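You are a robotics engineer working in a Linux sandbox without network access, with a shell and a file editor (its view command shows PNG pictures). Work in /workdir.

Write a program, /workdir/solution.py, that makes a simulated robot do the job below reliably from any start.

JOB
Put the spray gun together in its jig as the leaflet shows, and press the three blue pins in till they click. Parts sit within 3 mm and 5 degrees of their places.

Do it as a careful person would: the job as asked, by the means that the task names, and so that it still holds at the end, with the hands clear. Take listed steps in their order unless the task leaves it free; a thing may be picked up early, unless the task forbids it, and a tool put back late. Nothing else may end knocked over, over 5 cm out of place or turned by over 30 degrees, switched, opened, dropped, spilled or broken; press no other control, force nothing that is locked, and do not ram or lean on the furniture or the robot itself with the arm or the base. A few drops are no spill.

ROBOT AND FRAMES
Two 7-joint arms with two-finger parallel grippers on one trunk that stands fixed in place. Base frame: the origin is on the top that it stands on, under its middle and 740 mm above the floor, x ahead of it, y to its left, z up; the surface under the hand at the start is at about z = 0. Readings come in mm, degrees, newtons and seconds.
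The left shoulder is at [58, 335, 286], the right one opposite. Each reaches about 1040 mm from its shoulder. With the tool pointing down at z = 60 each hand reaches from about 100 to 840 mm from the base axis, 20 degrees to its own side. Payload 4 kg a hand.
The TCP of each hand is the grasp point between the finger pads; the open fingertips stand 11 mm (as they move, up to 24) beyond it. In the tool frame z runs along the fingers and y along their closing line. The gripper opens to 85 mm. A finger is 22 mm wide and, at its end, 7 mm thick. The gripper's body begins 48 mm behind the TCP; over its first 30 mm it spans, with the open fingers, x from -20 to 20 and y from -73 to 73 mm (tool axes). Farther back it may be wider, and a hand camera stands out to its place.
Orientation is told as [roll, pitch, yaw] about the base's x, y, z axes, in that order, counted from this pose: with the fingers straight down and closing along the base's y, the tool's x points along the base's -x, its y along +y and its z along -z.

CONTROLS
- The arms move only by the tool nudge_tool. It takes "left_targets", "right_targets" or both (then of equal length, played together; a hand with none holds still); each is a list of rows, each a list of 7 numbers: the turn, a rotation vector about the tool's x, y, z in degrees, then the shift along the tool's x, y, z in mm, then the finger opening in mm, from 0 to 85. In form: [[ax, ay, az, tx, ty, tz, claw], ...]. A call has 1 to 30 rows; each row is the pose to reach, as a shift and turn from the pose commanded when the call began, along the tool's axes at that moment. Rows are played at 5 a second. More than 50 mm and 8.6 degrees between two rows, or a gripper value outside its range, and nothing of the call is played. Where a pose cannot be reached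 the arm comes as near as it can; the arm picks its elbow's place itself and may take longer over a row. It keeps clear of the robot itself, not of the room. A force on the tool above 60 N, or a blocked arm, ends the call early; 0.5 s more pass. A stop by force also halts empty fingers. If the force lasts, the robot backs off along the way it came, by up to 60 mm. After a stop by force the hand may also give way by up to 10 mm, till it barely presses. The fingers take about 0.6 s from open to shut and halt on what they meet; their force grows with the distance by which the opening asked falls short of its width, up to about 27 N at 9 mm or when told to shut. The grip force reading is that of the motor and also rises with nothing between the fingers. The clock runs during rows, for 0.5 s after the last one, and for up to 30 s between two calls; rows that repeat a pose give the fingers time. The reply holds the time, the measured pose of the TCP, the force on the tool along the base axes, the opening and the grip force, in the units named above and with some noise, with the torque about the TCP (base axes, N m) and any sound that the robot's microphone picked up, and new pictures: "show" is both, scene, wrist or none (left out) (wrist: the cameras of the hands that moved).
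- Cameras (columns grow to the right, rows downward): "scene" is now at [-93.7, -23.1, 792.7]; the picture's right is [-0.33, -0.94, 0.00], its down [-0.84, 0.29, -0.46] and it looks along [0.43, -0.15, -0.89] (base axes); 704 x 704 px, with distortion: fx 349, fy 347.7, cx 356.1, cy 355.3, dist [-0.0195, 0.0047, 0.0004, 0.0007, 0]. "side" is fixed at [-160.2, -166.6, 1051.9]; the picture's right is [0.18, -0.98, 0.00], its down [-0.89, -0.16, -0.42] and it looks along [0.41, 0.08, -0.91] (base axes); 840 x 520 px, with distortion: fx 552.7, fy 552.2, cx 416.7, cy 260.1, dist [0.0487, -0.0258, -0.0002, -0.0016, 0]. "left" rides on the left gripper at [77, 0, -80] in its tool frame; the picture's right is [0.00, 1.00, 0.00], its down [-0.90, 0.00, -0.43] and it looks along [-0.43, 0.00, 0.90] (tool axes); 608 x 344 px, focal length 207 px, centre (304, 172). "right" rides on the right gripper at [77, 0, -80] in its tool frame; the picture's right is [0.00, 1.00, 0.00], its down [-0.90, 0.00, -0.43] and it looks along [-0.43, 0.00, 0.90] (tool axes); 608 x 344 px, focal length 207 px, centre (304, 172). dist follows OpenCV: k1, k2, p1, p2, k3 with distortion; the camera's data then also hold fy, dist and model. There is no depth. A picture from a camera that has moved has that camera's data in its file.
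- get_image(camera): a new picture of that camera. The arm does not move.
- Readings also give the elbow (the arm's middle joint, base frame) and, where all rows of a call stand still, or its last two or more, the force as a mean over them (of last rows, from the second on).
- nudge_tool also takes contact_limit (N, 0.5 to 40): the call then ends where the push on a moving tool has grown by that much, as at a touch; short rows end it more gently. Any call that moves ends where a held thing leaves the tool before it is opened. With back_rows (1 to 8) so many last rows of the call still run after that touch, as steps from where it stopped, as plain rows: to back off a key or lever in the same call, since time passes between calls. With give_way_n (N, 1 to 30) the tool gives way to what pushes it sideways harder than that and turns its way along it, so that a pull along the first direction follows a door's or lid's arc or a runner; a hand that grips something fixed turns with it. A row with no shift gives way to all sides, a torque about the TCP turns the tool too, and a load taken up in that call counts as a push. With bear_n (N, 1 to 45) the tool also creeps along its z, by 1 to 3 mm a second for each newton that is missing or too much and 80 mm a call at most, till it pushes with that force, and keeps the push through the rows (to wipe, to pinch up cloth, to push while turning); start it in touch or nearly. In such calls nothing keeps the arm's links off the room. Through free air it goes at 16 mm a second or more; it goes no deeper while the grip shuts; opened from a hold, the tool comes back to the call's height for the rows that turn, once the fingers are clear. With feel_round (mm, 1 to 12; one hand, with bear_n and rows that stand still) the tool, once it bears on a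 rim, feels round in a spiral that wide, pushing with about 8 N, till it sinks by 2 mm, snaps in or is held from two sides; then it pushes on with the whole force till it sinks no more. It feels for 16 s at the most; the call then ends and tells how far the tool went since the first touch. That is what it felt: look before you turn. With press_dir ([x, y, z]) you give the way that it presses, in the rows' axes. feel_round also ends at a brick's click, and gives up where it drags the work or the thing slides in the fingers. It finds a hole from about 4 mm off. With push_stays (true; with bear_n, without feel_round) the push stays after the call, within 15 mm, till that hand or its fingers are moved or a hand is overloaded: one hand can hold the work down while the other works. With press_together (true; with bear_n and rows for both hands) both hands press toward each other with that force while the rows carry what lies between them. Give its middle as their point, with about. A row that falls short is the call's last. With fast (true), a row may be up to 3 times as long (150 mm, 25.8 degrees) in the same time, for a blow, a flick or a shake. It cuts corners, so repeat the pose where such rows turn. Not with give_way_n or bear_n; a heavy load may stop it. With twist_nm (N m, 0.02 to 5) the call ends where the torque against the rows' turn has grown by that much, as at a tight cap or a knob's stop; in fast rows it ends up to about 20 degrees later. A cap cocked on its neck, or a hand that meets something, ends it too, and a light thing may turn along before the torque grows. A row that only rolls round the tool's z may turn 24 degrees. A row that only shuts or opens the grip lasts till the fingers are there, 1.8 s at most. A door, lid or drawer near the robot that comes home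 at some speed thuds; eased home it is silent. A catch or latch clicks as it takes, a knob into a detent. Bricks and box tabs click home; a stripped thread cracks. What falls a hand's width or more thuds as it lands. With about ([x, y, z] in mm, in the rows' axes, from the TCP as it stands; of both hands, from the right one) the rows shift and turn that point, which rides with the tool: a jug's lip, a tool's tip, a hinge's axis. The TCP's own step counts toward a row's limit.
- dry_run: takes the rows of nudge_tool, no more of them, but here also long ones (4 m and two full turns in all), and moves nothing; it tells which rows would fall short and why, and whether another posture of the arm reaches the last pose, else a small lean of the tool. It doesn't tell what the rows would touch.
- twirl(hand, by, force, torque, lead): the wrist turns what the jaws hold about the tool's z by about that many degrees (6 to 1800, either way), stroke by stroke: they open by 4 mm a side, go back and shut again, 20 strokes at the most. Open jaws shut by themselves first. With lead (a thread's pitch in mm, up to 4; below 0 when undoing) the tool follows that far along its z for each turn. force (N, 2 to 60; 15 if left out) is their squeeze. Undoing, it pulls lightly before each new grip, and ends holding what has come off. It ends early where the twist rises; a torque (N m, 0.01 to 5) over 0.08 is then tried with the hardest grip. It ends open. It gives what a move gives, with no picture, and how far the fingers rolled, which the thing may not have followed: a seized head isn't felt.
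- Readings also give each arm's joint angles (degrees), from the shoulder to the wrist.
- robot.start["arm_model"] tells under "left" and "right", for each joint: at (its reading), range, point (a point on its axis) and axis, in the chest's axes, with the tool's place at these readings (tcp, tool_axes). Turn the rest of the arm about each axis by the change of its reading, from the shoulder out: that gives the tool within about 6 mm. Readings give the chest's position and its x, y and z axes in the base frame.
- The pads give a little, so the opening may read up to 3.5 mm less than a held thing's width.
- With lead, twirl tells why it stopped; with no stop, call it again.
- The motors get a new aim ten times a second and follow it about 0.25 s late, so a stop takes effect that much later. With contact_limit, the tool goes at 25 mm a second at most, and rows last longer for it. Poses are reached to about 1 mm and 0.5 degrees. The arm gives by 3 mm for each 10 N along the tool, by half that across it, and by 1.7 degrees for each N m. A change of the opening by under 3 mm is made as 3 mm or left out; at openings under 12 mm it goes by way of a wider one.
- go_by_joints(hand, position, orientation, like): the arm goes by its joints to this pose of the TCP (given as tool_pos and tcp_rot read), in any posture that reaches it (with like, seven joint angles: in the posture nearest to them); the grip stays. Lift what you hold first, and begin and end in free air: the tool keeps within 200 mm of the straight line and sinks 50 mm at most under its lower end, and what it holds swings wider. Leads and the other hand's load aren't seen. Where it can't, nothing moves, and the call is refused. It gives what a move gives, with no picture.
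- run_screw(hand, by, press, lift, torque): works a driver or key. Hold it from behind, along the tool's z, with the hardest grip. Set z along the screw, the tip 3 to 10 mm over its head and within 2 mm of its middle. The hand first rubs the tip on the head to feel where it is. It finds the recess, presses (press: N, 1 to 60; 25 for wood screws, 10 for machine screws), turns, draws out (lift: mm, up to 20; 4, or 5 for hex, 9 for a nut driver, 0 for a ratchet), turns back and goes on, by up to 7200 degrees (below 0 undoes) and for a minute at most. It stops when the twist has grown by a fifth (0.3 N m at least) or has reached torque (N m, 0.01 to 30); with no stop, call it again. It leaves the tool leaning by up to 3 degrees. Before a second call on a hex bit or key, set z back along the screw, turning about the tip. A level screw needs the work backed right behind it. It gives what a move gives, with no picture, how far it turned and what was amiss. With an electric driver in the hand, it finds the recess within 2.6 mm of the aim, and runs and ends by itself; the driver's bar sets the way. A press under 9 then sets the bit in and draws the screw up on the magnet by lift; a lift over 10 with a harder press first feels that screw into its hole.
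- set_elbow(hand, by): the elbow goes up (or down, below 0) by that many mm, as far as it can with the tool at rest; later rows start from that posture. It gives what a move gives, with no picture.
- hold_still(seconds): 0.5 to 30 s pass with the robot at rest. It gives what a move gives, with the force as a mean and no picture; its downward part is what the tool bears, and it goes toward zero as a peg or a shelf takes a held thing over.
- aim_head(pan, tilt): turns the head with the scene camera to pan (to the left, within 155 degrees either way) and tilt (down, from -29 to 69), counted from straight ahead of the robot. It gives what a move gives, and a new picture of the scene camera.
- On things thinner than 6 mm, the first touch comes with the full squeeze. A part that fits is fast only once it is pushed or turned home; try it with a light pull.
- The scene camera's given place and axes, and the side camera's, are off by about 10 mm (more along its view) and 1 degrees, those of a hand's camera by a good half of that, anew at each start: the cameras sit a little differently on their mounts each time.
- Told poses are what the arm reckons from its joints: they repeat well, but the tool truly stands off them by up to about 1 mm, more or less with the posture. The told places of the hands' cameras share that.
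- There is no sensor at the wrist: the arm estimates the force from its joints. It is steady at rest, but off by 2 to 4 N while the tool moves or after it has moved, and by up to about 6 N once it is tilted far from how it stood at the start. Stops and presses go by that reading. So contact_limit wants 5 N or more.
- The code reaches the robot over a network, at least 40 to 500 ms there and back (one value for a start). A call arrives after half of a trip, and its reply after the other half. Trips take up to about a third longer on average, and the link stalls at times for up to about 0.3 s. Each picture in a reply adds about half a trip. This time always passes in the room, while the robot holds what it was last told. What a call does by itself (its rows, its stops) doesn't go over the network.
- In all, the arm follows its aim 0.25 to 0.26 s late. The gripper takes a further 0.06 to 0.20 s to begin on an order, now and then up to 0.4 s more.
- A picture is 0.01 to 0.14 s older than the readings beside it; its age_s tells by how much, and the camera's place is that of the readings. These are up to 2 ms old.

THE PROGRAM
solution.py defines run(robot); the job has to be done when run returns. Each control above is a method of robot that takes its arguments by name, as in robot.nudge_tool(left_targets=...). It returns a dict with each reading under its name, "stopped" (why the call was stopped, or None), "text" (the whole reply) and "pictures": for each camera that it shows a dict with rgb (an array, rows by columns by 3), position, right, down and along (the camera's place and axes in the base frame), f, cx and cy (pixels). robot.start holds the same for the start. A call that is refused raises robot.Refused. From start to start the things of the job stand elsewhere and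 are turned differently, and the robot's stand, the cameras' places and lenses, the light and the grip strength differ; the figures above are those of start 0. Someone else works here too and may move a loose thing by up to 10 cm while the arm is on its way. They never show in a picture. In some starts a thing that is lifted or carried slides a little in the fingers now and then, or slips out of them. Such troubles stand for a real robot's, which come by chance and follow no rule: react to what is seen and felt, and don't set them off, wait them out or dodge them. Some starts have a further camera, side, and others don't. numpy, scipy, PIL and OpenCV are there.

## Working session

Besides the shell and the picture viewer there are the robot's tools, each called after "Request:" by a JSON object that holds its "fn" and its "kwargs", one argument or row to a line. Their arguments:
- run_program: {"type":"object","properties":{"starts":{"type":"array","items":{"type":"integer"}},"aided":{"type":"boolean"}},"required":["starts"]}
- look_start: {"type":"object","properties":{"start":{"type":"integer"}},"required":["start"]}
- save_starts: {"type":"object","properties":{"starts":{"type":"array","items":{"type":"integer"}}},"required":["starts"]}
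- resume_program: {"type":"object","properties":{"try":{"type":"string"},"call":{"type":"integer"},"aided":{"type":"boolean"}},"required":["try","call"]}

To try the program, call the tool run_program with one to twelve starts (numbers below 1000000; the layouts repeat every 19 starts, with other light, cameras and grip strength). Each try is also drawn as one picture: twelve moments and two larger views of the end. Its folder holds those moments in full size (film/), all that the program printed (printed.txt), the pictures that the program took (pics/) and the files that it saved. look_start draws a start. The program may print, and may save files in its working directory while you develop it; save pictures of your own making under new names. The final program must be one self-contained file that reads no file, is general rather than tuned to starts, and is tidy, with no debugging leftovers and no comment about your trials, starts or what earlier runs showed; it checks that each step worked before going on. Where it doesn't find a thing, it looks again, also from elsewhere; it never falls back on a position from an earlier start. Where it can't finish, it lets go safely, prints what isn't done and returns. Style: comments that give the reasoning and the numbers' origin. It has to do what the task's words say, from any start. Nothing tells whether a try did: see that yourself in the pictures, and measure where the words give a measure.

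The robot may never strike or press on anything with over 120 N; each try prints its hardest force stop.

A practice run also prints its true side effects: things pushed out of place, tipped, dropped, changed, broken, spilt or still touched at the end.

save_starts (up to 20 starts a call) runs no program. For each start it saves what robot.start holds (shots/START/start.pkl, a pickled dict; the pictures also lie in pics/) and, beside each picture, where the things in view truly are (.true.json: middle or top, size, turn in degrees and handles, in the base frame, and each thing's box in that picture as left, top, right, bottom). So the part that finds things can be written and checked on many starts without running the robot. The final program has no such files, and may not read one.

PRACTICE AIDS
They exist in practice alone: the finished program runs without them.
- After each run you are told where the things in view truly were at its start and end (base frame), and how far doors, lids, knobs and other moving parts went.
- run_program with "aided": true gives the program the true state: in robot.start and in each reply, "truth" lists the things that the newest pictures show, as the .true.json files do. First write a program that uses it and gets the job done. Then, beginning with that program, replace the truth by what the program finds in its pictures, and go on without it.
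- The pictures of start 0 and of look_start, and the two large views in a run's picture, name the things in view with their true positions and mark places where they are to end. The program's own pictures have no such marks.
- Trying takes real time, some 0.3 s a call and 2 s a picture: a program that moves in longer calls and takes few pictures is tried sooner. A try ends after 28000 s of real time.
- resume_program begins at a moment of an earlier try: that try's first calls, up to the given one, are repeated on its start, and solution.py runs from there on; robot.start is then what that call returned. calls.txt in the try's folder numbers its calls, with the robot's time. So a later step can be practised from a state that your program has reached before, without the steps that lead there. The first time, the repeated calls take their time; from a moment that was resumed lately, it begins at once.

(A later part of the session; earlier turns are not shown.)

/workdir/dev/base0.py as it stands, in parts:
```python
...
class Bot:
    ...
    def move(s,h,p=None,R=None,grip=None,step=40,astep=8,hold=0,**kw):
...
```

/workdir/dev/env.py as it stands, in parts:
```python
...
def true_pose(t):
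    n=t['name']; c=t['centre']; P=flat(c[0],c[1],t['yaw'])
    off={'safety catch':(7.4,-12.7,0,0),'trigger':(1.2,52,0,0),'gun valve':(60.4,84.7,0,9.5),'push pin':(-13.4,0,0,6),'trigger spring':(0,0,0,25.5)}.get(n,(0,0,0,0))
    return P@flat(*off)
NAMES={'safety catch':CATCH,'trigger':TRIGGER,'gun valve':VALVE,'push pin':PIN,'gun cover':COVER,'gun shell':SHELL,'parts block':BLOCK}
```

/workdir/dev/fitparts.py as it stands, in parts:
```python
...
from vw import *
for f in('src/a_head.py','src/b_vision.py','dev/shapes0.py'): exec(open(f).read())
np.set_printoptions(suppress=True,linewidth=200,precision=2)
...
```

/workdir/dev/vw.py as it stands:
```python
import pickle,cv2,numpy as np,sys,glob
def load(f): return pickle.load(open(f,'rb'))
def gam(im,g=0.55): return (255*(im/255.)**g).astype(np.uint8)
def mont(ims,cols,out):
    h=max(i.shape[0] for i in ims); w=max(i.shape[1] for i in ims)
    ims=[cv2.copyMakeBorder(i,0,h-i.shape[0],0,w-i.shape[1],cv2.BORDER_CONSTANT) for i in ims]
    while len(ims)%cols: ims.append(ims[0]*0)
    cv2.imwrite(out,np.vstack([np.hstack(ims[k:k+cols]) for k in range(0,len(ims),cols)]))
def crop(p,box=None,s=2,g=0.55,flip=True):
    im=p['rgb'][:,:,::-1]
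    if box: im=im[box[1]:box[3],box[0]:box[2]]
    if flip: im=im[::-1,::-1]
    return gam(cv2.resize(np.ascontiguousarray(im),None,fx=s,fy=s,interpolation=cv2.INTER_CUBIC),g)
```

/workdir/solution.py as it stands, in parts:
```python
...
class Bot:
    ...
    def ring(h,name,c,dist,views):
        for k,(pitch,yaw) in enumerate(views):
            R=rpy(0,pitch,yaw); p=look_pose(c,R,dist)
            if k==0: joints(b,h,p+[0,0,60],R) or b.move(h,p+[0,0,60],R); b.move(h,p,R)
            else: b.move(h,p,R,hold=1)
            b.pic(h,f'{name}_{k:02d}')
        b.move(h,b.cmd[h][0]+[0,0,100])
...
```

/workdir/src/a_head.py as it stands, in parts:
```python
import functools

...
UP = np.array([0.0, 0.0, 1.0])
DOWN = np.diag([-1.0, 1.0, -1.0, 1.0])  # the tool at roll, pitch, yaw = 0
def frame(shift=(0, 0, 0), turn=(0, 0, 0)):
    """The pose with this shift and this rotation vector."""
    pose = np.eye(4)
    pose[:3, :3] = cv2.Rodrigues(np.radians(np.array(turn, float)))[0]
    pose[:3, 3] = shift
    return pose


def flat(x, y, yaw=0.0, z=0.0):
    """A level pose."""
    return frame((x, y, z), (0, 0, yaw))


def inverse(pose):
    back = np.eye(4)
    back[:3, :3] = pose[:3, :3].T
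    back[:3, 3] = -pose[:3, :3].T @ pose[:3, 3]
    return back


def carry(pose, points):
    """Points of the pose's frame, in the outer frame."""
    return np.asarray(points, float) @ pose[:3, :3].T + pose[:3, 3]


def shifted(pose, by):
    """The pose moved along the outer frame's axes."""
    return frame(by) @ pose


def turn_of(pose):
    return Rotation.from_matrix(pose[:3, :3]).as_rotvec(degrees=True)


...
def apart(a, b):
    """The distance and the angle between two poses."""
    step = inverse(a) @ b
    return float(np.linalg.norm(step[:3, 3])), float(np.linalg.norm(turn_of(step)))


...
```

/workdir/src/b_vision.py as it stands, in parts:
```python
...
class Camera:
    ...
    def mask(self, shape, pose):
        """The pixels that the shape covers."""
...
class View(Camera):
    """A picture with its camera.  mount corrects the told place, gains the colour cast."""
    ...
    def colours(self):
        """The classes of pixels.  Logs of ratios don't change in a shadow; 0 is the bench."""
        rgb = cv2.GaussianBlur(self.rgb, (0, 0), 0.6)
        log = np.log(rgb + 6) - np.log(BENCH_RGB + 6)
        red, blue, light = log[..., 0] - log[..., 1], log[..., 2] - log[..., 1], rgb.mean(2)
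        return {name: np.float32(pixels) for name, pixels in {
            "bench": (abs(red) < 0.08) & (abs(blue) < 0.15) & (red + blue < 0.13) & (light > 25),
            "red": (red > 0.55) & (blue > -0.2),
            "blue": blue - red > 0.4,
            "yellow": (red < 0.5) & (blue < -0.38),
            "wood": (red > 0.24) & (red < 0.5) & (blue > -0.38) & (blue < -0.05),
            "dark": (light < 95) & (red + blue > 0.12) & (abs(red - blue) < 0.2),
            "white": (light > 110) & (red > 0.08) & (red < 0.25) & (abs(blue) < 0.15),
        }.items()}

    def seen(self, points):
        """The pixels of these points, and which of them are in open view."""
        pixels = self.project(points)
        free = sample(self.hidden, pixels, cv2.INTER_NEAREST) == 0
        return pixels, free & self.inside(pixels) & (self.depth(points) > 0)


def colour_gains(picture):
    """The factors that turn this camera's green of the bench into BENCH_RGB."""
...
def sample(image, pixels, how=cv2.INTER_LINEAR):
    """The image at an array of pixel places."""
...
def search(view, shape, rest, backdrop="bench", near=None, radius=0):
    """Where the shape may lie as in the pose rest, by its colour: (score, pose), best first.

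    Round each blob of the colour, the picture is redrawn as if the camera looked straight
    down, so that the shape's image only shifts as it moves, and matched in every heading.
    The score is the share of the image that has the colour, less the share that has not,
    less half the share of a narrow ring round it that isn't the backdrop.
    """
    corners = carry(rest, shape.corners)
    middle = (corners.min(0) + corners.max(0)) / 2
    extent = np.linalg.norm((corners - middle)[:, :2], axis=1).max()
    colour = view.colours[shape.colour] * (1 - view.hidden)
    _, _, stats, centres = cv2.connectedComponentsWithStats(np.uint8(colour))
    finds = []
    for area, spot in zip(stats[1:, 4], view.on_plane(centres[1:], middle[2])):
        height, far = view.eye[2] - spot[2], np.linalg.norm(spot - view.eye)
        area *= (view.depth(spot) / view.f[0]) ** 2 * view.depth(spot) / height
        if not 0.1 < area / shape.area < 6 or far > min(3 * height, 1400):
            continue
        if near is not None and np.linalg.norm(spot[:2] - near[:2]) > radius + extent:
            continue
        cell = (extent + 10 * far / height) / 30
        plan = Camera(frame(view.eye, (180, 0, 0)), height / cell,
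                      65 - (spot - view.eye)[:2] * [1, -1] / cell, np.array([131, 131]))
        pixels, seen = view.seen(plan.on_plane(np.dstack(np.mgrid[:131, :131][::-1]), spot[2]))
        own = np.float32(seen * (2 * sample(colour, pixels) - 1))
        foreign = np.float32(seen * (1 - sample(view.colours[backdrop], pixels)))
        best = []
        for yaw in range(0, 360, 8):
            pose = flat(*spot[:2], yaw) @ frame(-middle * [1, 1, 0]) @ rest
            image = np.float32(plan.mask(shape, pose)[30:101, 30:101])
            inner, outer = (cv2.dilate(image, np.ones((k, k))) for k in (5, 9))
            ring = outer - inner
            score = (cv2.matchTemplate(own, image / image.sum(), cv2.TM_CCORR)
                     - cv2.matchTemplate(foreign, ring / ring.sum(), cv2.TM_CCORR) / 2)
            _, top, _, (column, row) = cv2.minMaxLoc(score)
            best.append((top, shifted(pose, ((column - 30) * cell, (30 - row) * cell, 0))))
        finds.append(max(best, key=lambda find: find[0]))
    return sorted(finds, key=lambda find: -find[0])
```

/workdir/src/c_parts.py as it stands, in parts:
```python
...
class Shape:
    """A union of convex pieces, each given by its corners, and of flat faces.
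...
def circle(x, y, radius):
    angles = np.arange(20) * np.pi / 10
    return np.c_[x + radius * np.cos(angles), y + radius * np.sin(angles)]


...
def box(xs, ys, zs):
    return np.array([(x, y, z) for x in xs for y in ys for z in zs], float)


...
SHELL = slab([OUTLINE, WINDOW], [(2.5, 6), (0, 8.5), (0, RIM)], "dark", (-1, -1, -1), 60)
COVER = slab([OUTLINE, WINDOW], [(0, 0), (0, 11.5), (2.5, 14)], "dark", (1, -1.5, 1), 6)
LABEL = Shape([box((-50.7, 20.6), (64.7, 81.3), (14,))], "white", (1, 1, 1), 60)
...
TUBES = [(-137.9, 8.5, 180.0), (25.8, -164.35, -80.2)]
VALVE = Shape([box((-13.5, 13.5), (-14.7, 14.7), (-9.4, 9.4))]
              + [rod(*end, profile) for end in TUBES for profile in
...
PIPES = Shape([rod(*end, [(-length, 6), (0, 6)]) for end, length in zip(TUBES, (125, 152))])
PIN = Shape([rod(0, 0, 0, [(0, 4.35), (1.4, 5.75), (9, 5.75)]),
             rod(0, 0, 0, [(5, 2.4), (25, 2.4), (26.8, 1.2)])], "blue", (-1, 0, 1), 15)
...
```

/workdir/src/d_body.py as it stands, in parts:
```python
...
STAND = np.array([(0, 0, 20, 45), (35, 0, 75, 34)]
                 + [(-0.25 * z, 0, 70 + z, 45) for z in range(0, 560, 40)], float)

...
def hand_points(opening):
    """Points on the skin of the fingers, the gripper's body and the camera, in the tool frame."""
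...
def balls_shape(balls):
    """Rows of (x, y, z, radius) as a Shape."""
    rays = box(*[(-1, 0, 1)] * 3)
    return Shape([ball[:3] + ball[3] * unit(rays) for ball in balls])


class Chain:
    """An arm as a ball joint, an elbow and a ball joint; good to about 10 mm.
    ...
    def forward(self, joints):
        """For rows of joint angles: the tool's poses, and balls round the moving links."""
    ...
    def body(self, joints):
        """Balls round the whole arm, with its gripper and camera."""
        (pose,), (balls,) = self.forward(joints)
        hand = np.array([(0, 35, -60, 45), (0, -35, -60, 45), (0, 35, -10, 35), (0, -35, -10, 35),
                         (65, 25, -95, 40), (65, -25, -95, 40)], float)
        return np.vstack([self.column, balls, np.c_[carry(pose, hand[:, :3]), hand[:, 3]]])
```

View /workdir/tmp/a.png

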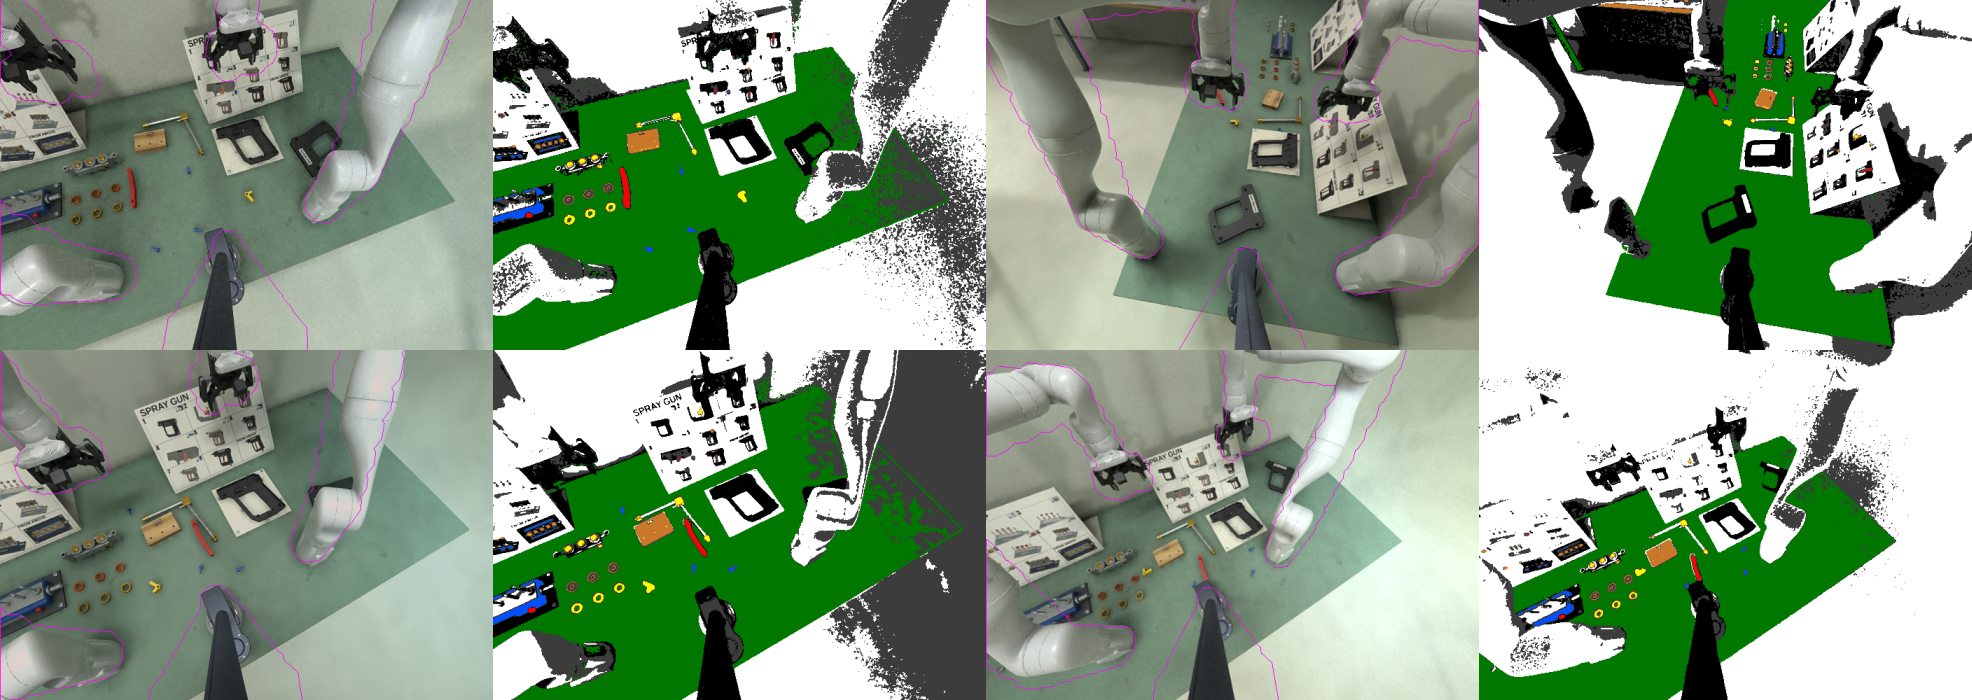

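```bash
cd /workdir; python3 - <<'E'
s=open('src/b_vision.py').read()
a=s.index('        return {name: np.float32(pixels)'); b=s.index('    def seen(')
s=s[:a]+'''        green = red + 0.3 * blue < 0.07  # daylight trades a little red for blue
        return {name: np.float32(pixels) for name, pixels in {
            "bench": green & (abs(blue - red) < 0.28) & (red > -0.15) & (light > 20),
            "red": (red > 0.55) & (blue > -0.2),
            "blue": blue - red > 0.35,
            "yellow": (red < 0.5) & (blue < -0.35),
            "wood": (red > 0.24) & (red < 0.5) & (blue > -0.38) & (blue < -0.05),
            "dark": ~green & (light < 95) & (abs(red - blue) < 0.22),
            "white": ~green & (light > 110) & (abs(red - blue) < 0.25),
        }.items()}

'''+s[b:]
open('src/b_vision.py','w').write(s)
s=open('src/d_body.py').read()
s=s.replace('''[(-0.25 * z, 0, 70 + z, 45) for z in range(0, 560, 40)]''','''[(-0.25 * z, 0, 70 + z, 26) for z in range(0, 560, 25)]''')
open('src/d_body.py','w').write(s)
E
cat > dev/t_search.py <<'E'
exec(open('dev/env.py').read())
REST={'gun valve':9.5,'push pin':6}
for n in range(19):
    s=load(f'shots/{n}/start.pkl'); p=s['pictures']['scene']; v=View(p,gains=colour_gains(p)); T=json.load(open(f'shots/{n}/pics/000_scene.true.json'))['things']; out=[]; t0=time.time()
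    v.hidden=v.mask(balls_shape(np.vstack([STAND]+[Chain(s,h).body(np.array(s[h+'_joint angles'])) for h in('left','right')])+[0,0,0,5]),np.eye(4))
    off=0
    for name in ['gun shell']+[k for k in NAMES if k!='gun shell']:
        sh=NAMES[name]
        F=search(v,sh,flat(0,0,0,REST.get(name,0)),'white' if sh is SHELL else 'bench'); tr=[true_pose(t) for t in T if t['name']==name]; c=sh.corners.mean(0)
        o=[]
        for sc,P in F[:len(tr)+1]:
            d=[np.linalg.norm((carry(P,c)-carry(Q,c)-off)[:2]) for Q in tr] or [999]; k=np.argmin(d)
            o.append(f'{sc:.2f}'+(f'/{apart(P,tr[k])[1]:.0f}/{d[k]:.0f}' if d[k]<60 else '*'))
        if sh is SHELL: off=carry(F[0][1],c)-carry(tr[0],c)
        out.append(name.split()[-1][:3]+' '+' '.join(o))
    print(n,' | '.join(out),f'{time.time()-t0:.1f}s')
E
python3 dev/t_search.py
```

```text
0 she 0.58/6/29 0.08* | cat 0.86/3/9 0.39* | tri 0.73/0/10 0.00* | val 0.11* 0.11* | pin 0.84/2/11 0.81/2/12 0.69/3/5 0.55* | cov 0.44* 0.36/1/14 | blo 0.86/1/8 8.6s
1 she 0.41/2/20 0.02* | cat 0.77/4/9 0.26* | tri 0.66/1/3 0.00* | val 0.10* 0.10* | pin 0.73/0/13 0.60/1/8 0.59/4/7 0.53* | cov 0.37* 0.09/0/16 | blo 0.78/180/9 6.1s
2 she 0.71* 0.63* | cat 0.68* 0.22* | tri 0.49* 0.00* | val 0.07* 0.04* | pin 0.59* 0.55* 0.53* 0.50* | cov 0.69* 0.62* | blo 0.72* 7.8s
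3 she 0.55/2/9 0.02* | cat 0.77/1/5 0.19* | tri 0.67/0/6 0.00* | val 0.05* 0.02* | pin 0.66/2/7 0.64/7/9 0.55* 0.48/1/2 | cov 0.41* 0.09/2/21 | blo 0.83/180/5 7.7s
4 she 0.55* 0.44* | cat 0.73* 0.30* | tri 0.46* 0.00* | val 0.18* 0.16* | pin 0.78* 0.54* 0.42* 0.00* | cov 0.55* 0.46* | blo 0.75* 5.3s
5 she 0.54* 0.43/2/8 | cat 0.74* 0.26* | tri 0.50* 0.00* | val 0.06* 0.05* | pin 0.69* 0.62* 0.58* 0.54* | cov 0.51* 0.50* | blo 0.74* 6.4s
6 she 0.45/2/11 0.37* | cat 0.70/3/6 0.34* | tri 0.52/3/6 | val 0.12/1/9 0.07* | pin 0.72/2/12 0.67/0/7 0.52* 0.50/1/7 | cov 0.42* 0.42* | blo 0.71/2/9 7.7s
7 she 0.56/6/22 0.56* | cat 0.81/1/11 0.31* | tri 0.71/1/5 0.00* | val 0.14* 0.14* | pin 0.71/5/6 0.70/0/10 0.56* 0.38/1/4 | cov 0.44* 0.41* | blo 0.86/178/5 6.0s
8 she 0.49/2/19 0.06* | cat 0.55/0/3 0.41* | tri 0.65/1/6 | val 0.21/2/4 0.14* | pin 0.83/2/3 0.77/3/2 0.75/2/1 0.57* | cov 0.41* 0.29/0/8 | blo 0.81/1/2 5.8s
9 she 0.73* 0.54* | cat 0.51* 0.04* | tri 0.56* 0.00* | val 0.12* 0.00* | pin 0.57* 0.51* 0.50* 0.49* | cov 0.65* 0.60* | blo 0.68* 6.8s
10 she 0.57/6/20 0.10* | cat 0.84/1/6 0.45* | tri 0.66/2/8 -1.11* | val 0.11* 0.10* | pin 0.85/2/8 0.78/1/9 0.66* 0.59/1/3 | cov 0.45* 0.26/2/17 | blo 0.79* 5.8s
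11 she 0.62* 0.55/2/12 | cat 0.65* 0.24* | tri 0.46* | val 0.19* 0.17* | pin 0.55* 0.42* 0.35* 0.00* | cov 0.61* 0.49* | blo 0.78* 5.3s
12 she 0.44/4/13 0.42* | cat 0.57/2/6 0.34* | tri -1.09* | val 0.21* 0.14* | pin 0.11/54/14 0.07/115/9 | cov 0.51/3/9 0.42* | blo 0.68/1/5 3.1s
13 she 0.46/2/6 0.13* | cat 0.77/5/3 0.37* | tri 0.68/0/3 -1.20* | val 0.20* 0.07* | pin 0.78/1/2 0.74/1/0 0.72/5/1 0.70* | cov 0.41* 0.15* | blo 0.75/3/1 5.7s
14 she 0.47/2/11 0.00* | cat 0.78/0/11 0.23* | tri 0.48/4/13 0.00* | val 0.06* 0.03* | pin 0.68/4/12 0.68/1/14 0.58/2/8 0.52* | cov 0.41* 0.07/1/14 | blo 0.74/3/12 5.6s
15 she 0.41/2/18 0.02* | cat 0.79/0/5 0.30* | tri 0.58/1/4 0.00* | val 0.06* 0.06* | pin 0.78/1/8 0.78/2/4 0.72/5/4 0.11* | cov 0.41* 0.00* | blo 0.72/2/8 6.0s
16 she 0.46/2/25 0.22* | cat 0.81/1/6 0.36* | tri 0.49/3/5 0.00* | val 0.06* 0.06* | pin 0.81/1/7 0.72/5/10 0.58/0/4 0.50* | cov 0.44* 0.17/4/4 | blo 0.77/177/10 5.8s
17 she 0.47/2/18 0.02* | cat 0.74/3/3 0.24* | tri 0.63/1/2 0.00* | val 0.07* 0.04* | pin 0.63/1/6 0.63/2/6 0.59/3/9 0.56* | cov 0.42* 0.13/1/17 | blo 0.76/1/5 6.0s
18 she 0.45/2/22 0.08* | cat 0.77/4/4 0.15* | tri 0.21/2/3 0.00* | val 0.04* 0.04* | pin 0.68/3/5 0.59/6/5 0.53* 0.48/3/4 | cov 0.37* 0.04/1/10 | blo 0.79/177/2 5.6s
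```

```bash
cd /workdir; python3 - <<'E'
s=open('src/b_vision.py').read()
s=s.replace('''    The score is the share of the image that has the colour, less the share that has not,
    less half the share of a narrow ring round it that isn't the backdrop.
''','''    The score is the share of the image that has the colour, times the share of a narrow
    ring round it that is backdrop.  What is out of sight counts as 0.35.
''')
a=s.index('        own = np.float32(seen'); b=s.index('        best = []')
s=s[:a]+'''        own, behind = (np.float32(np.where(seen, sample(image, pixels), 0.35))
                       for image in (colour, view.colours[backdrop]))
        if (behind[35:96, 35:96] > 0.5).mean() < 0.08:
            continue
'''+s[b:]
s=s.replace('''                     - cv2.matchTemplate(foreign, ring / ring.sum(), cv2.TM_CCORR) / 2)''','''                     * cv2.matchTemplate(behind, ring / ring.sum(), cv2.TM_CCORR))''')
s=s.replace("for k in (5, 9))","for k in (3, 7))")
open('src/b_vision.py','w').write(s)
E
python3 dev/t_search.py
```

```text
0 she 0.67/6/29 0.37* | cat 0.69/3/9 0.44* | tri 0.77/0/10 0.19* | val 0.46/3/7 0.40/3/9 | pin 0.80/2/13 0.75/2/10 0.65/3/5 0.37* | cov 0.53/1/7 0.30* | blo 0.79/1/10 7.6s
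1 she 0.58/6/20 0.34* | cat 0.67/4/9 0.41* | tri 0.69/1/3 0.19* | val 0.45/2/7 0.43/2/7 | pin 0.75/0/13 0.62/4/7 0.61/1/8 0.29* | cov 0.31* 0.25/80/55 | blo 0.83/180/9 4.1s
2 she 0.59/6/16 0.40* | cat 0.53/4/3 0.41* | tri 0.43/2/9 0.19* | val 0.46/2/11 0.42/2/9 | pin 0.66/1/3 0.65/2/6 0.63/4/2 0.31* | cov 0.38/1/7 0.33* | blo 0.86/179/5 5.1s
3 she 0.67/2/13 0.31* | cat 0.57/9/1 0.38* | tri 0.74/0/2 0.19* | val 0.40/4/2 0.36/4/4 | pin 0.72/2/4 0.70/1/7 0.64/1/3 0.30* | cov 0.29* 0.29* | blo 0.87/180/4 5.5s
4 she 0.58/6/15 0.39* | cat 0.67/4/9 0.41* | tri 0.56/3/9 | val 0.38* 0.37* | pin 0.81/0/8 0.68/1/2 0.67/5/10 | cov 0.36/4/6 0.34* | blo 0.86* 4.2s
5 she 0.60/6/8 0.40* | cat 0.65/4/6 0.37* | tri 0.57/2/1 | val 0.48/2/6 0.42/2/11 | pin 0.75/1/6 0.70/1/7 0.67/3/9 0.22* | cov 0.47/3/5 0.32* | blo 0.85/0/6 4.7s
6 she 0.57/6/11 0.32* | cat 0.71/3/6 0.42* | tri 0.67/3/6 | val 0.52/1/9 0.43/1/14 | pin 0.81/2/12 0.77/0/7 0.66/1/7 0.29* | cov 0.64/0/6 0.33* | blo 0.85/2/9 5.6s
7 she 0.67/6/22 0.37* | cat 0.53/17/9 0.46* | tri 0.51/1/8 0.18* | val 0.40* 0.40* | pin 0.68/5/6 0.56/8/8 0.52/1/5 0.32* | cov 0.43/2/9 0.29* | blo 0.71/178/8 5.3s
8 she 0.61/2/19 0.31* | cat 0.52/8/3 0.50* | tri 0.55/1/2 | val 0.56/2/4 0.52/2/2 | pin 0.80/2/3 0.78/2/1 0.77/5/1 | cov 0.60/0/4 0.30* | blo 0.87/1/2 7.2s
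9 she 0.57/6/3 0.39* | cat 0.56/5/7 0.36* | tri 0.64/1/9 0.16* | val 0.34* 0.34/2/14 | pin 0.74/1/10 0.68/1/5 0.66/1/7 0.31* | cov 0.36* 0.35* | blo 0.82/1/10 6.8s
10 she 0.67/6/20 0.30* | cat 0.65/1/6 0.44* | tri 0.77/2/8 | val 0.42/4/0 0.42* | pin 0.85/2/8 0.78/1/9 0.65/1/3 | cov 0.49/2/13 0.30* | blo 0.83* 4.6s
11 she 0.62/6/12 0.40* | cat 0.61/1/3 0.36* | tri 0.55/3/2 | val 0.34* 0.32/0/2 | pin 0.66/5/2 0.59/1/2 0.25/16/5 0.21* | cov 0.52/0/7 0.30* | blo 0.77* 3.5s
12 she 0.59/4/13 0.40* | cat 0.53/2/6 0.40* | tri  | val 0.37/4/9 0.36/4/11 | pin 0.44/54/16 0.26/165/1 | cov 0.76/3/9 0.26* | blo 0.76/1/5 2.1s
13 she 0.62/2/10 0.33* | cat 0.64/3/4 0.42* | tri 0.78/0/5 | val 0.42/2/6 0.41/2/4 | pin 0.79/5/5 0.78/1/5 0.77/1/6 0.26* | cov 0.31* 0.30* | blo 0.83/179/6 5.2s
14 she 0.61/2/11 0.33* | cat 0.65/0/11 0.38* | tri 0.64/4/13 0.22* | val 0.42/2/9 0.40/2/13 | pin 0.79/1/14 0.73/4/12 0.68/2/9 0.34* | cov 0.31* 0.26* | blo 0.84/3/12 4.9s
15 she 0.58/6/13 0.30* | cat 0.78/0/4 0.40* | tri 0.72/1/5 0.22* | val 0.40* 0.40* | pin 0.81/1/10 0.76/2/5 0.74/3/5 0.28* | cov 0.34* 0.22* | blo 0.85/2/9 4.8s
16 she 0.59/2/24 0.33* | cat 0.67/1/7 0.42* | tri 0.57/5/27 0.19* | val 0.37/2/13 0.37/2/10 | pin 0.74/5/14 0.74/1/10 0.60/0/8 0.37* | cov 0.52/4/8 0.33* | blo 0.85/177/14 4.3s
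17 she 0.60/2/18 0.33* | cat 0.66/5/2 0.41* | tri 0.77/1/2 0.20* | val 0.44/2/10 0.41/2/7 | pin 0.72/1/6 0.72/2/6 0.69/11/9 0.31* | cov 0.33* 0.25* | blo 0.82/1/5 4.7s
18 she 0.65/2/17 0.37* | cat 0.61/4/1 0.34* | tri 0.44/6/38 0.17* | val 0.38* 0.37* | pin 0.70/3/2 0.60/2/2 0.56/3/1 0.30* | cov 0.41/1/12 0.28* | blo 0.78/1/3 3.7s
```

```bash
cd /workdir; python3 - <<'E'
import json
for n in range(19):
    D={}
    for c in('scene','right','left','side'):
        try: T=json.load(open(f'shots/{n}/pics/000_{c}.true.json'))['things']
        except: continue
        for t in T: D[(t['name'],tuple(t['centre']))]=t
    o=[]
    for (k,c),t in sorted(D.items()):
        if k in('parts block','trigger spring','gun shell','gun cover','trigger','safety catch','push pin','gun valve'): o.append(f"{k.split()[-1][:3]}({c[0]:.0f},{c[1]:.0f},{t['yaw']:.0f})")
    print(n,*o)
E
```

```text
0 cov(264,-448,7) she(364,-199,-90) val(471,55,-91) blo(485,134,-95) pin(101,185,50) pin(112,47,-118) pin(326,29,-3) cat(162,-141,101) tri(322,221,88) spr(507,132,-95)
1 cov(242,-554,96) she(364,-199,-90) val(377,45,-90) blo(385,122,-92) pin(173,174,-48) pin(233,-106,68) pin(430,193,-41) cat(218,65,-68) tri(349,30,-89) spr(407,121,-92)
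2 cov(315,-458,113) she(364,-149,-90) val(377,95,-90) blo(352,134,-109) pin(93,79,55) pin(168,-136,172) pin(191,238,106) cat(184,5,-108) tri(502,-62,2) spr(373,127,-109)
3 cov(205,-502,14) she(364,-199,-90) val(374,78,-92) blo(338,114,-108) pin(166,78,174) pin(325,216,153) pin(380,-59,-135) cat(226,-46,-39) tri(192,-191,160) spr(359,107,-108)
4 cov(295,-458,172) she(364,-149,-90) val(377,95,-90) pin(101,118,128) pin(163,-131,63) pin(377,274,-67) cat(122,219,76) tri(340,42,-77) spr(414,173,-87)
5 cov(286,-426,-117) she(314,-149,-90) val(327,95,-90) blo(315,102,-64) pin(182,-33,121) pin(230,250,161) pin(463,245,-93) cat(355,234,-20) tri(109,-8,-30) spr(335,111,-64)
6 cov(307,-383,136) she(364,-99,-90) val(400,165,-89) blo(307,222,-90) pin(145,79,-104) pin(177,294,2) pin(493,3,-97) cat(218,24,117) tri(355,134,-91) spr(329,222,-90)
7 cov(352,-504,-30) she(364,-199,-90) val(377,45,-90) blo(365,125,-90) pin(232,23,155) pin(512,209,88) pin(530,57,-89) cat(209,172,1) tri(235,-25,-89) spr(387,125,-90)
8 cov(320,-436,40) she(364,-99,-90) val(392,163,-98) blo(382,174,-65) pin(156,-71,-34) pin(191,86,-107) pin(252,330,-66) cat(105,-1,-144) tri(263,24,89) spr(402,184,-65)
9 cov(228,-461,86) she(364,-249,-90) val(377,-5,-90) blo(348,90,-81) pin(140,121,151) pin(173,-51,41) pin(211,-177,175) cat(146,-152,37) tri(296,-15,-97) spr(370,94,-81)
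10 cov(326,-462,-158) she(364,-199,-90) val(373,37,-92) pin(93,57,153) pin(214,219,30) pin(499,-112,-65) cat(392,200,-9) tri(159,-68,-46) spr(410,73,-109)
11 cov(362,-406,16) she(364,-99,-90) val(382,137,-88) pin(103,-11,32) pin(211,81,-19) pin(238,254,95) cat(169,239,97) tri(369,120,-109) spr(422,232,-90)
12 cov(209,59,-157) she(501,-64,-180) val(745,-77,180) blo(801,-36,167) pin(617,-83,-30) pin(712,146,131) pin(715,-264,-115) cat(622,123,-6) tri(791,228,121) spr(796,-57,167)
13 cov(244,-521,177) she(264,-199,-90) val(278,64,-90) blo(306,124,-85) pin(75,75,-35) pin(146,92,-65) pin(147,202,81) cat(44,-84,-141) tri(196,31,-88) spr(328,126,-85)
14 cov(275,-560,9) she(314,-199,-90) val(327,45,-90) blo(315,131,-91) pin(72,143,-137) pin(81,93,-180) pin(561,30,-162) cat(396,206,-64) tri(166,-6,-68) spr(337,131,-91)
15 cov(166,-515,-20) she(314,-249,-90) val(328,14,-89) blo(354,69,-86) pin(113,-105,-86) pin(167,4,149) pin(473,145,177) cat(182,148,-64) tri(262,-39,-87) spr(376,70,-86)
16 cov(353,-492,-92) she(364,-249,-90) val(363,-5,-86) blo(330,72,-87) pin(160,-90,-17) pin(370,183,35) pin(494,-136,-160) cat(198,-173,-65) tri(324,-59,-85) spr(352,73,-87)
17 cov(279,-533,17) she(364,-199,-90) val(377,45,-90) blo(342,50,-87) pin(444,191,-145) pin(496,229,101) pin(538,42,50) cat(171,49,-69) tri(203,-133,-153) spr(364,51,-87)
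18 cov(393,-581,-145) she(264,-249,-90) val(277,-5,-90) blo(275,71,-87) pin(31,-190,125) pin(106,30,-37) pin(120,-245,-86) cat(244,172,172) tri(131,-26,-98) spr(297,72,-87)
```

```bash
cd /workdir; python3 - <<'E'
s=open('src/b_vision.py').read()
a=s.index('        return {name: np.float32(pixels)'); b=s.index('    def seen(')
s=s[:a]+'''        brass = (red < 0.5) & (blue < -0.35)
        return {name: np.float32(pixels) for name, pixels in {
            "bench": green & (abs(blue - red) < 0.28) & (red > -0.15) & (light > 20),
            "red": (red > 0.55) & (blue > -0.2),
            "blue": blue - red > 0.35,
            "yellow": brass,
            "metal": np.maximum(brass, 0.7 * ~green),  # brass, with steel as a weaker sign
            "wood": (red > 0.24) & (red < 0.5) & (blue > -0.38) & (blue < -0.05),
            "dark": ~green & (light < 95) & (abs(red - blue) < 0.22),
            "white": ~green & (light > 110) & (abs(red - blue) < 0.25),
        }.items()}

'''+s[b:]
s=s.replace("if not 0.1 < area / shape.area < 6","if not 0.07 < area / shape.area < 6")
open('src/b_vision.py','w').write(s)
s=open('src/c_parts.py').read()
s=s.replace('VALVE = Shape([box','BRASS = Shape([box')
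s=s.replace('''PIN = Shape''','''VALVE = Shape(BRASS.pieces + PIPES.pieces, "metal")
PIN = Shape''')
s=s.replace('"dark", (1, -1.5, 1), 6)','"dark", (0.8, -2, 0.8), 10)')
open('src/c_parts.py','w').write(s)
E
cat > src/e_room.py <<'E'


# ----------------------------------------------------------------------------
# What is in the way: a map of the bench, and heights over it.
# ----------------------------------------------------------------------------

CELL = 2.0
CORNER = np.array([-220.0, -860.0])  # the map spans both arms' reach
GRID = box(np.arange(CORNER[0], 1100, CELL), np.arange(CORNER[1], 860, CELL), (0,))
GRID = GRID.reshape(660, 860, 3)


def cells(points, size=CELL):
    """The map's rows and columns under these points."""
    index = np.round((np.asarray(points)[..., :2] - CORNER) / size).astype(int)
    last = np.array(GRID.shape[:2]) * CELL // size - 1
    return tuple(np.moveaxis(np.clip(index, 0, last.astype(int)), -1, 0))


def footprint(shape, pose, margin):
    """The cells under the shape's convex hull, and within margin of it."""
    covered = np.zeros(GRID.shape[:2], np.uint8)
    hull = cv2.convexHull(np.int32(np.stack(cells(carry(pose, shape.corners))[::-1], 1)))
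    cv2.fillConvexPoly(covered, hull, 1)
    cv2.polylines(covered, [hull], True, 1, 1 + int(2 * margin / CELL))
    return covered > 0


def distance_to(chosen):
    return CELL * cv2.distanceTransform(np.uint8(~chosen), cv2.DIST_L2, 5)


class Bench:
    """Which cells have been seen, and which of those were bare green when last seen."""

    def __init__(self):
        self.seen = np.zeros(GRID.shape[:2], bool)
        self.bare = np.zeros(GRID.shape[:2], bool)

    def take_in(self, view, radius=np.inf, without=None):
        """Enter a picture, within radius of its camera; without masks a thing to leave out."""
        near = np.linalg.norm(GRID[..., :2] - view.eye[:2], axis=2) < radius
        bare = view.colours["bench"]
        if without is not None:
            bare = np.maximum(bare, cv2.dilate(without, np.ones((7, 7))))
        pixels, seen = view.seen(GRID)
        seen &= near
        bare = cv2.medianBlur(np.uint8(sample(bare, pixels) > 0.5), 3) > 0
        self.bare[seen] = bare[seen]
        self.seen |= seen

    def heights(self, jig, slabs):
        """The greatest likely height of each cell; slabs holds (shape, pose, height).

        What isn't green is taken to be 22 mm high at its edge, like the loose parts, and
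        to rise from there as steeply as a leaflet on its stand does, to a little above
        the leaflet's 265 mm.  Cells never seen take after the nearest seen one.  A wall
        may stand where the bench ends behind the jig.
        """
        bare = self.bare.copy()
        for shape, pose, _ in slabs:
            bare |= footprint(shape, pose, 24)
        inward = distance_to(bare)
        taken = distance_to(self.seen & ~bare) < inward
        heights = np.where(taken, np.minimum(22 + 2.1 * inward, 280), 0)
        for shape, pose, height in slabs:
            heights[footprint(shape, pose, 24) & self.seen & ~self.bare] = 22
            heights[footprint(shape, pose, 0)] = height
        across, behind, _ = np.moveaxis(carry(inverse(jig), GRID), -1, 0)
        heights[behind > np.quantile(behind[self.bare & (abs(across) < 700)], 0.995)] = 2000
        return np.float32(heights)


class Room:
    """Heights with the fixed parts of the robot, given as balls, standing on them."""

    def __init__(self, heights, balls):
        heights = heights.copy()
        for ball in balls[np.argsort(balls[:, 2] + balls[:, 3])]:
            if ball[2] + ball[3] > heights[cells(ball)]:
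                row, column = map(int, cells(ball))
                cv2.circle(heights, (column, row), int(ball[3] / CELL), ball[2] + ball[3], -1)
        self.close = cv2.dilate(heights, np.ones((3, 3)))
        self.wide = cv2.dilate(heights, np.ones((13, 13)))
        self.wide[self.wide > 0] += 8
        # The lowest place for the middle of a link 55 mm in radius, on a 10 mm grid.
        dome = 55.0 ** 2 - (10 * np.mgrid[-5:6, -5:6]) ** 2 .T.sum(2) if False else None
        square = 55.0 ** 2 - ((10 * np.mgrid[-5:6, -5:6]) ** 2).sum(0)
        self.under_links = ndimage.grey_dilation(
            self.close[::5, ::5], footprint=square > 0, structure=np.sqrt(np.abs(square)))

    def rub(self, points):
        """About the number of points inside things, plus a little for those near them."""
        where = cells(points)
        inside, near = (np.clip(heights[where] - points[..., 2], 0, 6).sum(-1) / 6
                        for heights in (self.close, self.wide))
        return inside + 0.02 * near

    def headroom(self, balls):
        """How far the lowest of each row of balls is above what is under it."""
        return (balls[..., 2] - self.under_links[cells(balls, 10)]).min(-1)
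E
sed -i '/dome = 55.0/d' src/e_room.py
cat > src/f_arm.py <<'E'


# ----------------------------------------------------------------------------
# Moving an arm.
# ----------------------------------------------------------------------------


class Mishap(Exception):
    """A step didn't go as meant; it can be tried again."""


def tool_pose(place, yaw, lean=0.0):
    """The tool pointing down, its camera toward yaw; lean tips the fingers toward that side."""
    return flat(*place[:2], yaw + 180, place[2]) @ frame(turn=(0, lean, 0)) @ DOWN


def heading_and_lean(pose):
    """The tool's turn, split into a turn about the upright and a tilt before it."""
    x, y, z, w = Rotation.from_matrix((pose @ DOWN)[:3, :3]).as_quat()
    heading = np.degrees(2 * np.arctan2(z, w))
    return heading, turn_of(flat(0, 0, -heading) @ pose @ DOWN)


class Arm:
    """One arm with its hand and camera."""

    def __init__(self, station, side):
        self.station, self.side = station, side
        self.chain = Chain(station.reply, side)
        self.opening = 85.0  # as last asked
        self.mount = None  # the camera's true place in its told one, once it is measured
        self.load = None  # (shape, pose in the tool frame) of what the hand holds

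    def reading(self, name):
        return np.array(self.station.reply[f"{self.side}_{name}"], float)

    @property
    def pose(self):
        turn = Rotation.from_euler("xyz", self.reading("tcp_rot"), degrees=True)
        return frame(self.reading("tool_pos"), turn.as_rotvec(degrees=True)) @ DOWN

    @property
    def joints(self):
        return self.reading("joint angles")

    @property
    def gap(self):
        return float(self.reading("finger_gap"))

    def skin(self):
        """Points round the hand and its load, in the tool frame."""
        points = hand_points(5 * round(self.gap / 5))
        if self.load:
            shape, held = self.load
            points = np.vstack([points, carry(held, shape.corners[::3])])
        return points

    def strain(self, joints, room):
        """A cost for each posture: near a joint's end, a singular point or an obstacle."""
        if not len(joints):
            return np.zeros(0)
        slack = np.minimum(joints - self.chain.low, self.chain.high - joints)
        slack[:, 3] = np.minimum(slack[:, 3] + 3, joints[:, 3] - 18)  # a straight elbow is weak
        balls = self.chain.forward(joints)[1]
        headroom = room.headroom(balls[:, 3:])  # the first three balls are the shoulder's own
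        sunk = (self.chain.shoulder[2] + self.chain.links[0] - balls[:, 8, 2]) / 200
        cost = ((np.maximum(22 - slack, 0) / 9) ** 2).sum(1) + sunk ** 2
        cost += (np.maximum(18 - np.abs(joints[:, [1, 5]]), 0) / 12).sum(1) ** 2
        cost += np.maximum(25 - headroom, 0) / 12
        return np.where((slack.min(1) > 5) & (headroom > 0), cost, np.inf)

    def cost(self, pose, room, points):
        """How bad the best way is to stand in this pose; points are the hand's skin."""
        rub = room.rub(carry(pose, points))
        if rub > 6:
            return np.inf
        return 3 * rub + self.strain(self.chain.postures(pose), room).min(initial=np.inf)

    def paths(self, goal):
        """Rows of poses from here to the goal: low before high, straight or round the shoulder."""
        start = self.pose
        (heading, lean), (last_heading, last_lean) = map(heading_and_lean, (start, goal))
        short = (last_heading - heading + 180) % 360 - 180
        a, b = (complex(*(pose[:2, 3] - self.chain.shoulder[:2])) for pose in (start, goal))
        for rise, bent, turn in itertools.product((0, 50, 130, 240), (0, 1),
                                                  (short, short - np.copysign(360, short))):
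            count = max(abs(b - a) / 45, abs(turn) / 18, np.linalg.norm(last_lean - lean) / 15, 2)
            poses = [shifted(start, rise * UP * t) for t in np.arange(0, rise, 50) / max(rise, 1)]
            for t in np.linspace(0, 1, int(count) + 2):
                spot = a * (b / a) ** t if bent else a + (b - a) * t
                height = start[2, 3] + t * (goal[2, 3] - start[2, 3]) + rise
                poses.append(flat(*self.chain.shoulder[:2] + [spot.real, spot.imag],
                                  heading + t * turn, height)
                             @ frame(turn=lean + t * (last_lean - lean)) @ DOWN)
            yield np.array(poses + [shifted(goal, z * UP) for z in np.arange(0, rise, 50)[::-1]])

    def thread(self, poses, room):
        """The cheapest unbroken row of postures through the poses (Viterbi), and its cost."""
        layers, choices, total = [self.joints[None]], [], np.zeros(1)
        for k, pose in enumerate(poses[1:], 2):
            postures = self.chain.postures(pose)
            if not len(postures):
                return None, np.inf
            jump = np.abs(postures[:, None] - layers[-1]).max(2)
            step = total + (jump / 40) ** 2 + np.where(jump > 60, 60, 0)
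            weight = 2.0 if k == len(poses) else 0.15  # the hand works at the end
            total = step.min(1) + weight * self.strain(postures, room)
            layers.append(postures)
            choices.append(step.argmin(1))
        picks = [total.argmin()]
        for choice in choices[::-1]:
            picks.insert(0, choice[picks[0]])
        return [layer[k] for layer, k in zip(layers, picks)], total.min()

    def swing(self, first, last, start, room):
        """The worst rub on the straight way between two postures; start is the true first pose."""
        shares = np.linspace(0, 1, 4 + int(np.abs(last - first).max() / 6))[:, None]
        poses, balls = self.chain.forward(first + shares * (last - first))
        poses[:, :3, 3] += (1 - shares) * (start[:3, 3] - poses[0, :3, 3])
        places = poses[:, :3, 3]
        ends = places[[0, -1], 2]
        # go_by_joints would make a detour of its own for a wide or a deep swing, and a
        # load is kept low so that it can't fall far.
        stray = np.linalg.norm(places - places[0] - shares * (places[-1] - places[0]), axis=1)
        if (stray.max() > 130 or places[:, 2].min() < ends.min() - 25
                or (self.load and places[:, 2].max() > ends.max() + 25)
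                or room.headroom(balls[1:, 3:]).min() < -15):
            return np.inf
        return max(room.rub(carry(pose, self.skin())) for pose in poses[1:])

    def travel(self, goal):
        """Go through free air to the goal, in as few joint moves as keep clear of the room."""
        room, skin, routes = self.station.room(self), self.skin(), []
        for order, poses in enumerate(self.paths(goal)):
            rubs = np.array([room.rub(carry(pose, skin)) for pose in poses])
            extra = rubs.max() - max(rubs[0], rubs[-1])
            postures, cost = self.thread(poses, room) if extra < 3 else (None, np.inf)
            if cost < np.inf:
                routes.append((cost + 40 * extra + 0.7 * order, poses, postures, rubs))
                if cost < 25 and extra < 0.05:
                    break
        if not routes:
            raise Mishap("the arm finds no free way")
        _, poses, postures, rubs = min(routes, key=lambda route: route[0])
        here = 0
        while here < len(poses) - 1:
            here = next((k for k in range(len(poses) - 1, here + 1, -1)
                         if self.swing(self.joints, postures[k], self.pose, room)
                         < rubs[here:k + 1].max() + 0.05), here + 1)
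            turn = Rotation.from_matrix((poses[here] @ DOWN)[:3, :3])
            self.station.call("go_by_joints", hand=self.side, position=poses[here][:3, 3].tolist(),
                              orientation=turn.as_euler("xyz", degrees=True).tolist(),
                              like=postures[here].tolist())
            self.check(poses[here], 8)

    def check(self, goal, within):
        stopped = self.station.reply["stopped"]
        if stopped or apart(self.pose, goal)[0] > within:
            raise Mishap(f"a move ended early: {stopped or 'out of reach'}")

    def nudge(self, goal, opening=None, stride=30, rest=1, **options):
        """Go straight to the goal, stride mm a row; tells whether something stopped the move.

        Rows count from the commanded pose.  Giving them as the way from the measured one
        takes out the arm's sag, so that it is the measured pose that reaches the goal.
        """
        if opening is not None:
            self.opening = float(np.clip(opening, 0, 85))
        step = inverse(self.pose) @ goal
        whole = np.r_[turn_of(step), step[:3, 3]]
        count = min(int(max(np.linalg.norm(whole[:3]) / 6,
                            np.linalg.norm(whole[3:]) / stride)) + 1, 30 - rest)
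        rows = [[*(whole * min(k / count, 1)).tolist(), self.opening]
                for k in range(1, count + rest + 1)]
        return self.station.call("nudge_tool", **{self.side + "_targets": rows}, **options)["stopped"]

    def glide(self, goal, opening=None, stride=30):
        """A short straight move that should meet nothing."""
        self.nudge(goal, opening, stride)
        self.check(goal, 4)

    def set_fingers(self, opening):
        self.nudge(self.pose, opening, rest=2)
E
sed -i 's/^import functools$/import functools\nimport itertools/' src/a_head.py
python3 dev/t_search.py | cut -d'|' -f4 | tr '\n' ';'
```

```text
 val 0.52/3/5 0.41* ; val 0.55/2/6 0.40* ; val 0.52/2/8 0.37* ; val 0.52/4/3 0.50/4/1 ; val 0.47/6/10 0.38* ; val 0.57/2/8 0.55/2/11 ; val 0.55/1/14 0.39* ; val 0.51/2/1 0.38* ; val 0.59/2/4 0.58/2/1 ; val 0.51/2/8 0.38* ; val 0.50/4/1 0.41* ; val 0.51/0/3 0.31* ; val 0.57/4/9 0.36* ; val 0.48/2/4 0.39* ; val 0.54/2/13 0.45/2/13 ; val 0.44/1/4 0.43/1/7 ; val 0.45/2/13 0.38* ; val 0.53/2/6 0.39* ; val 0.59/2/3 0.38* ;
```

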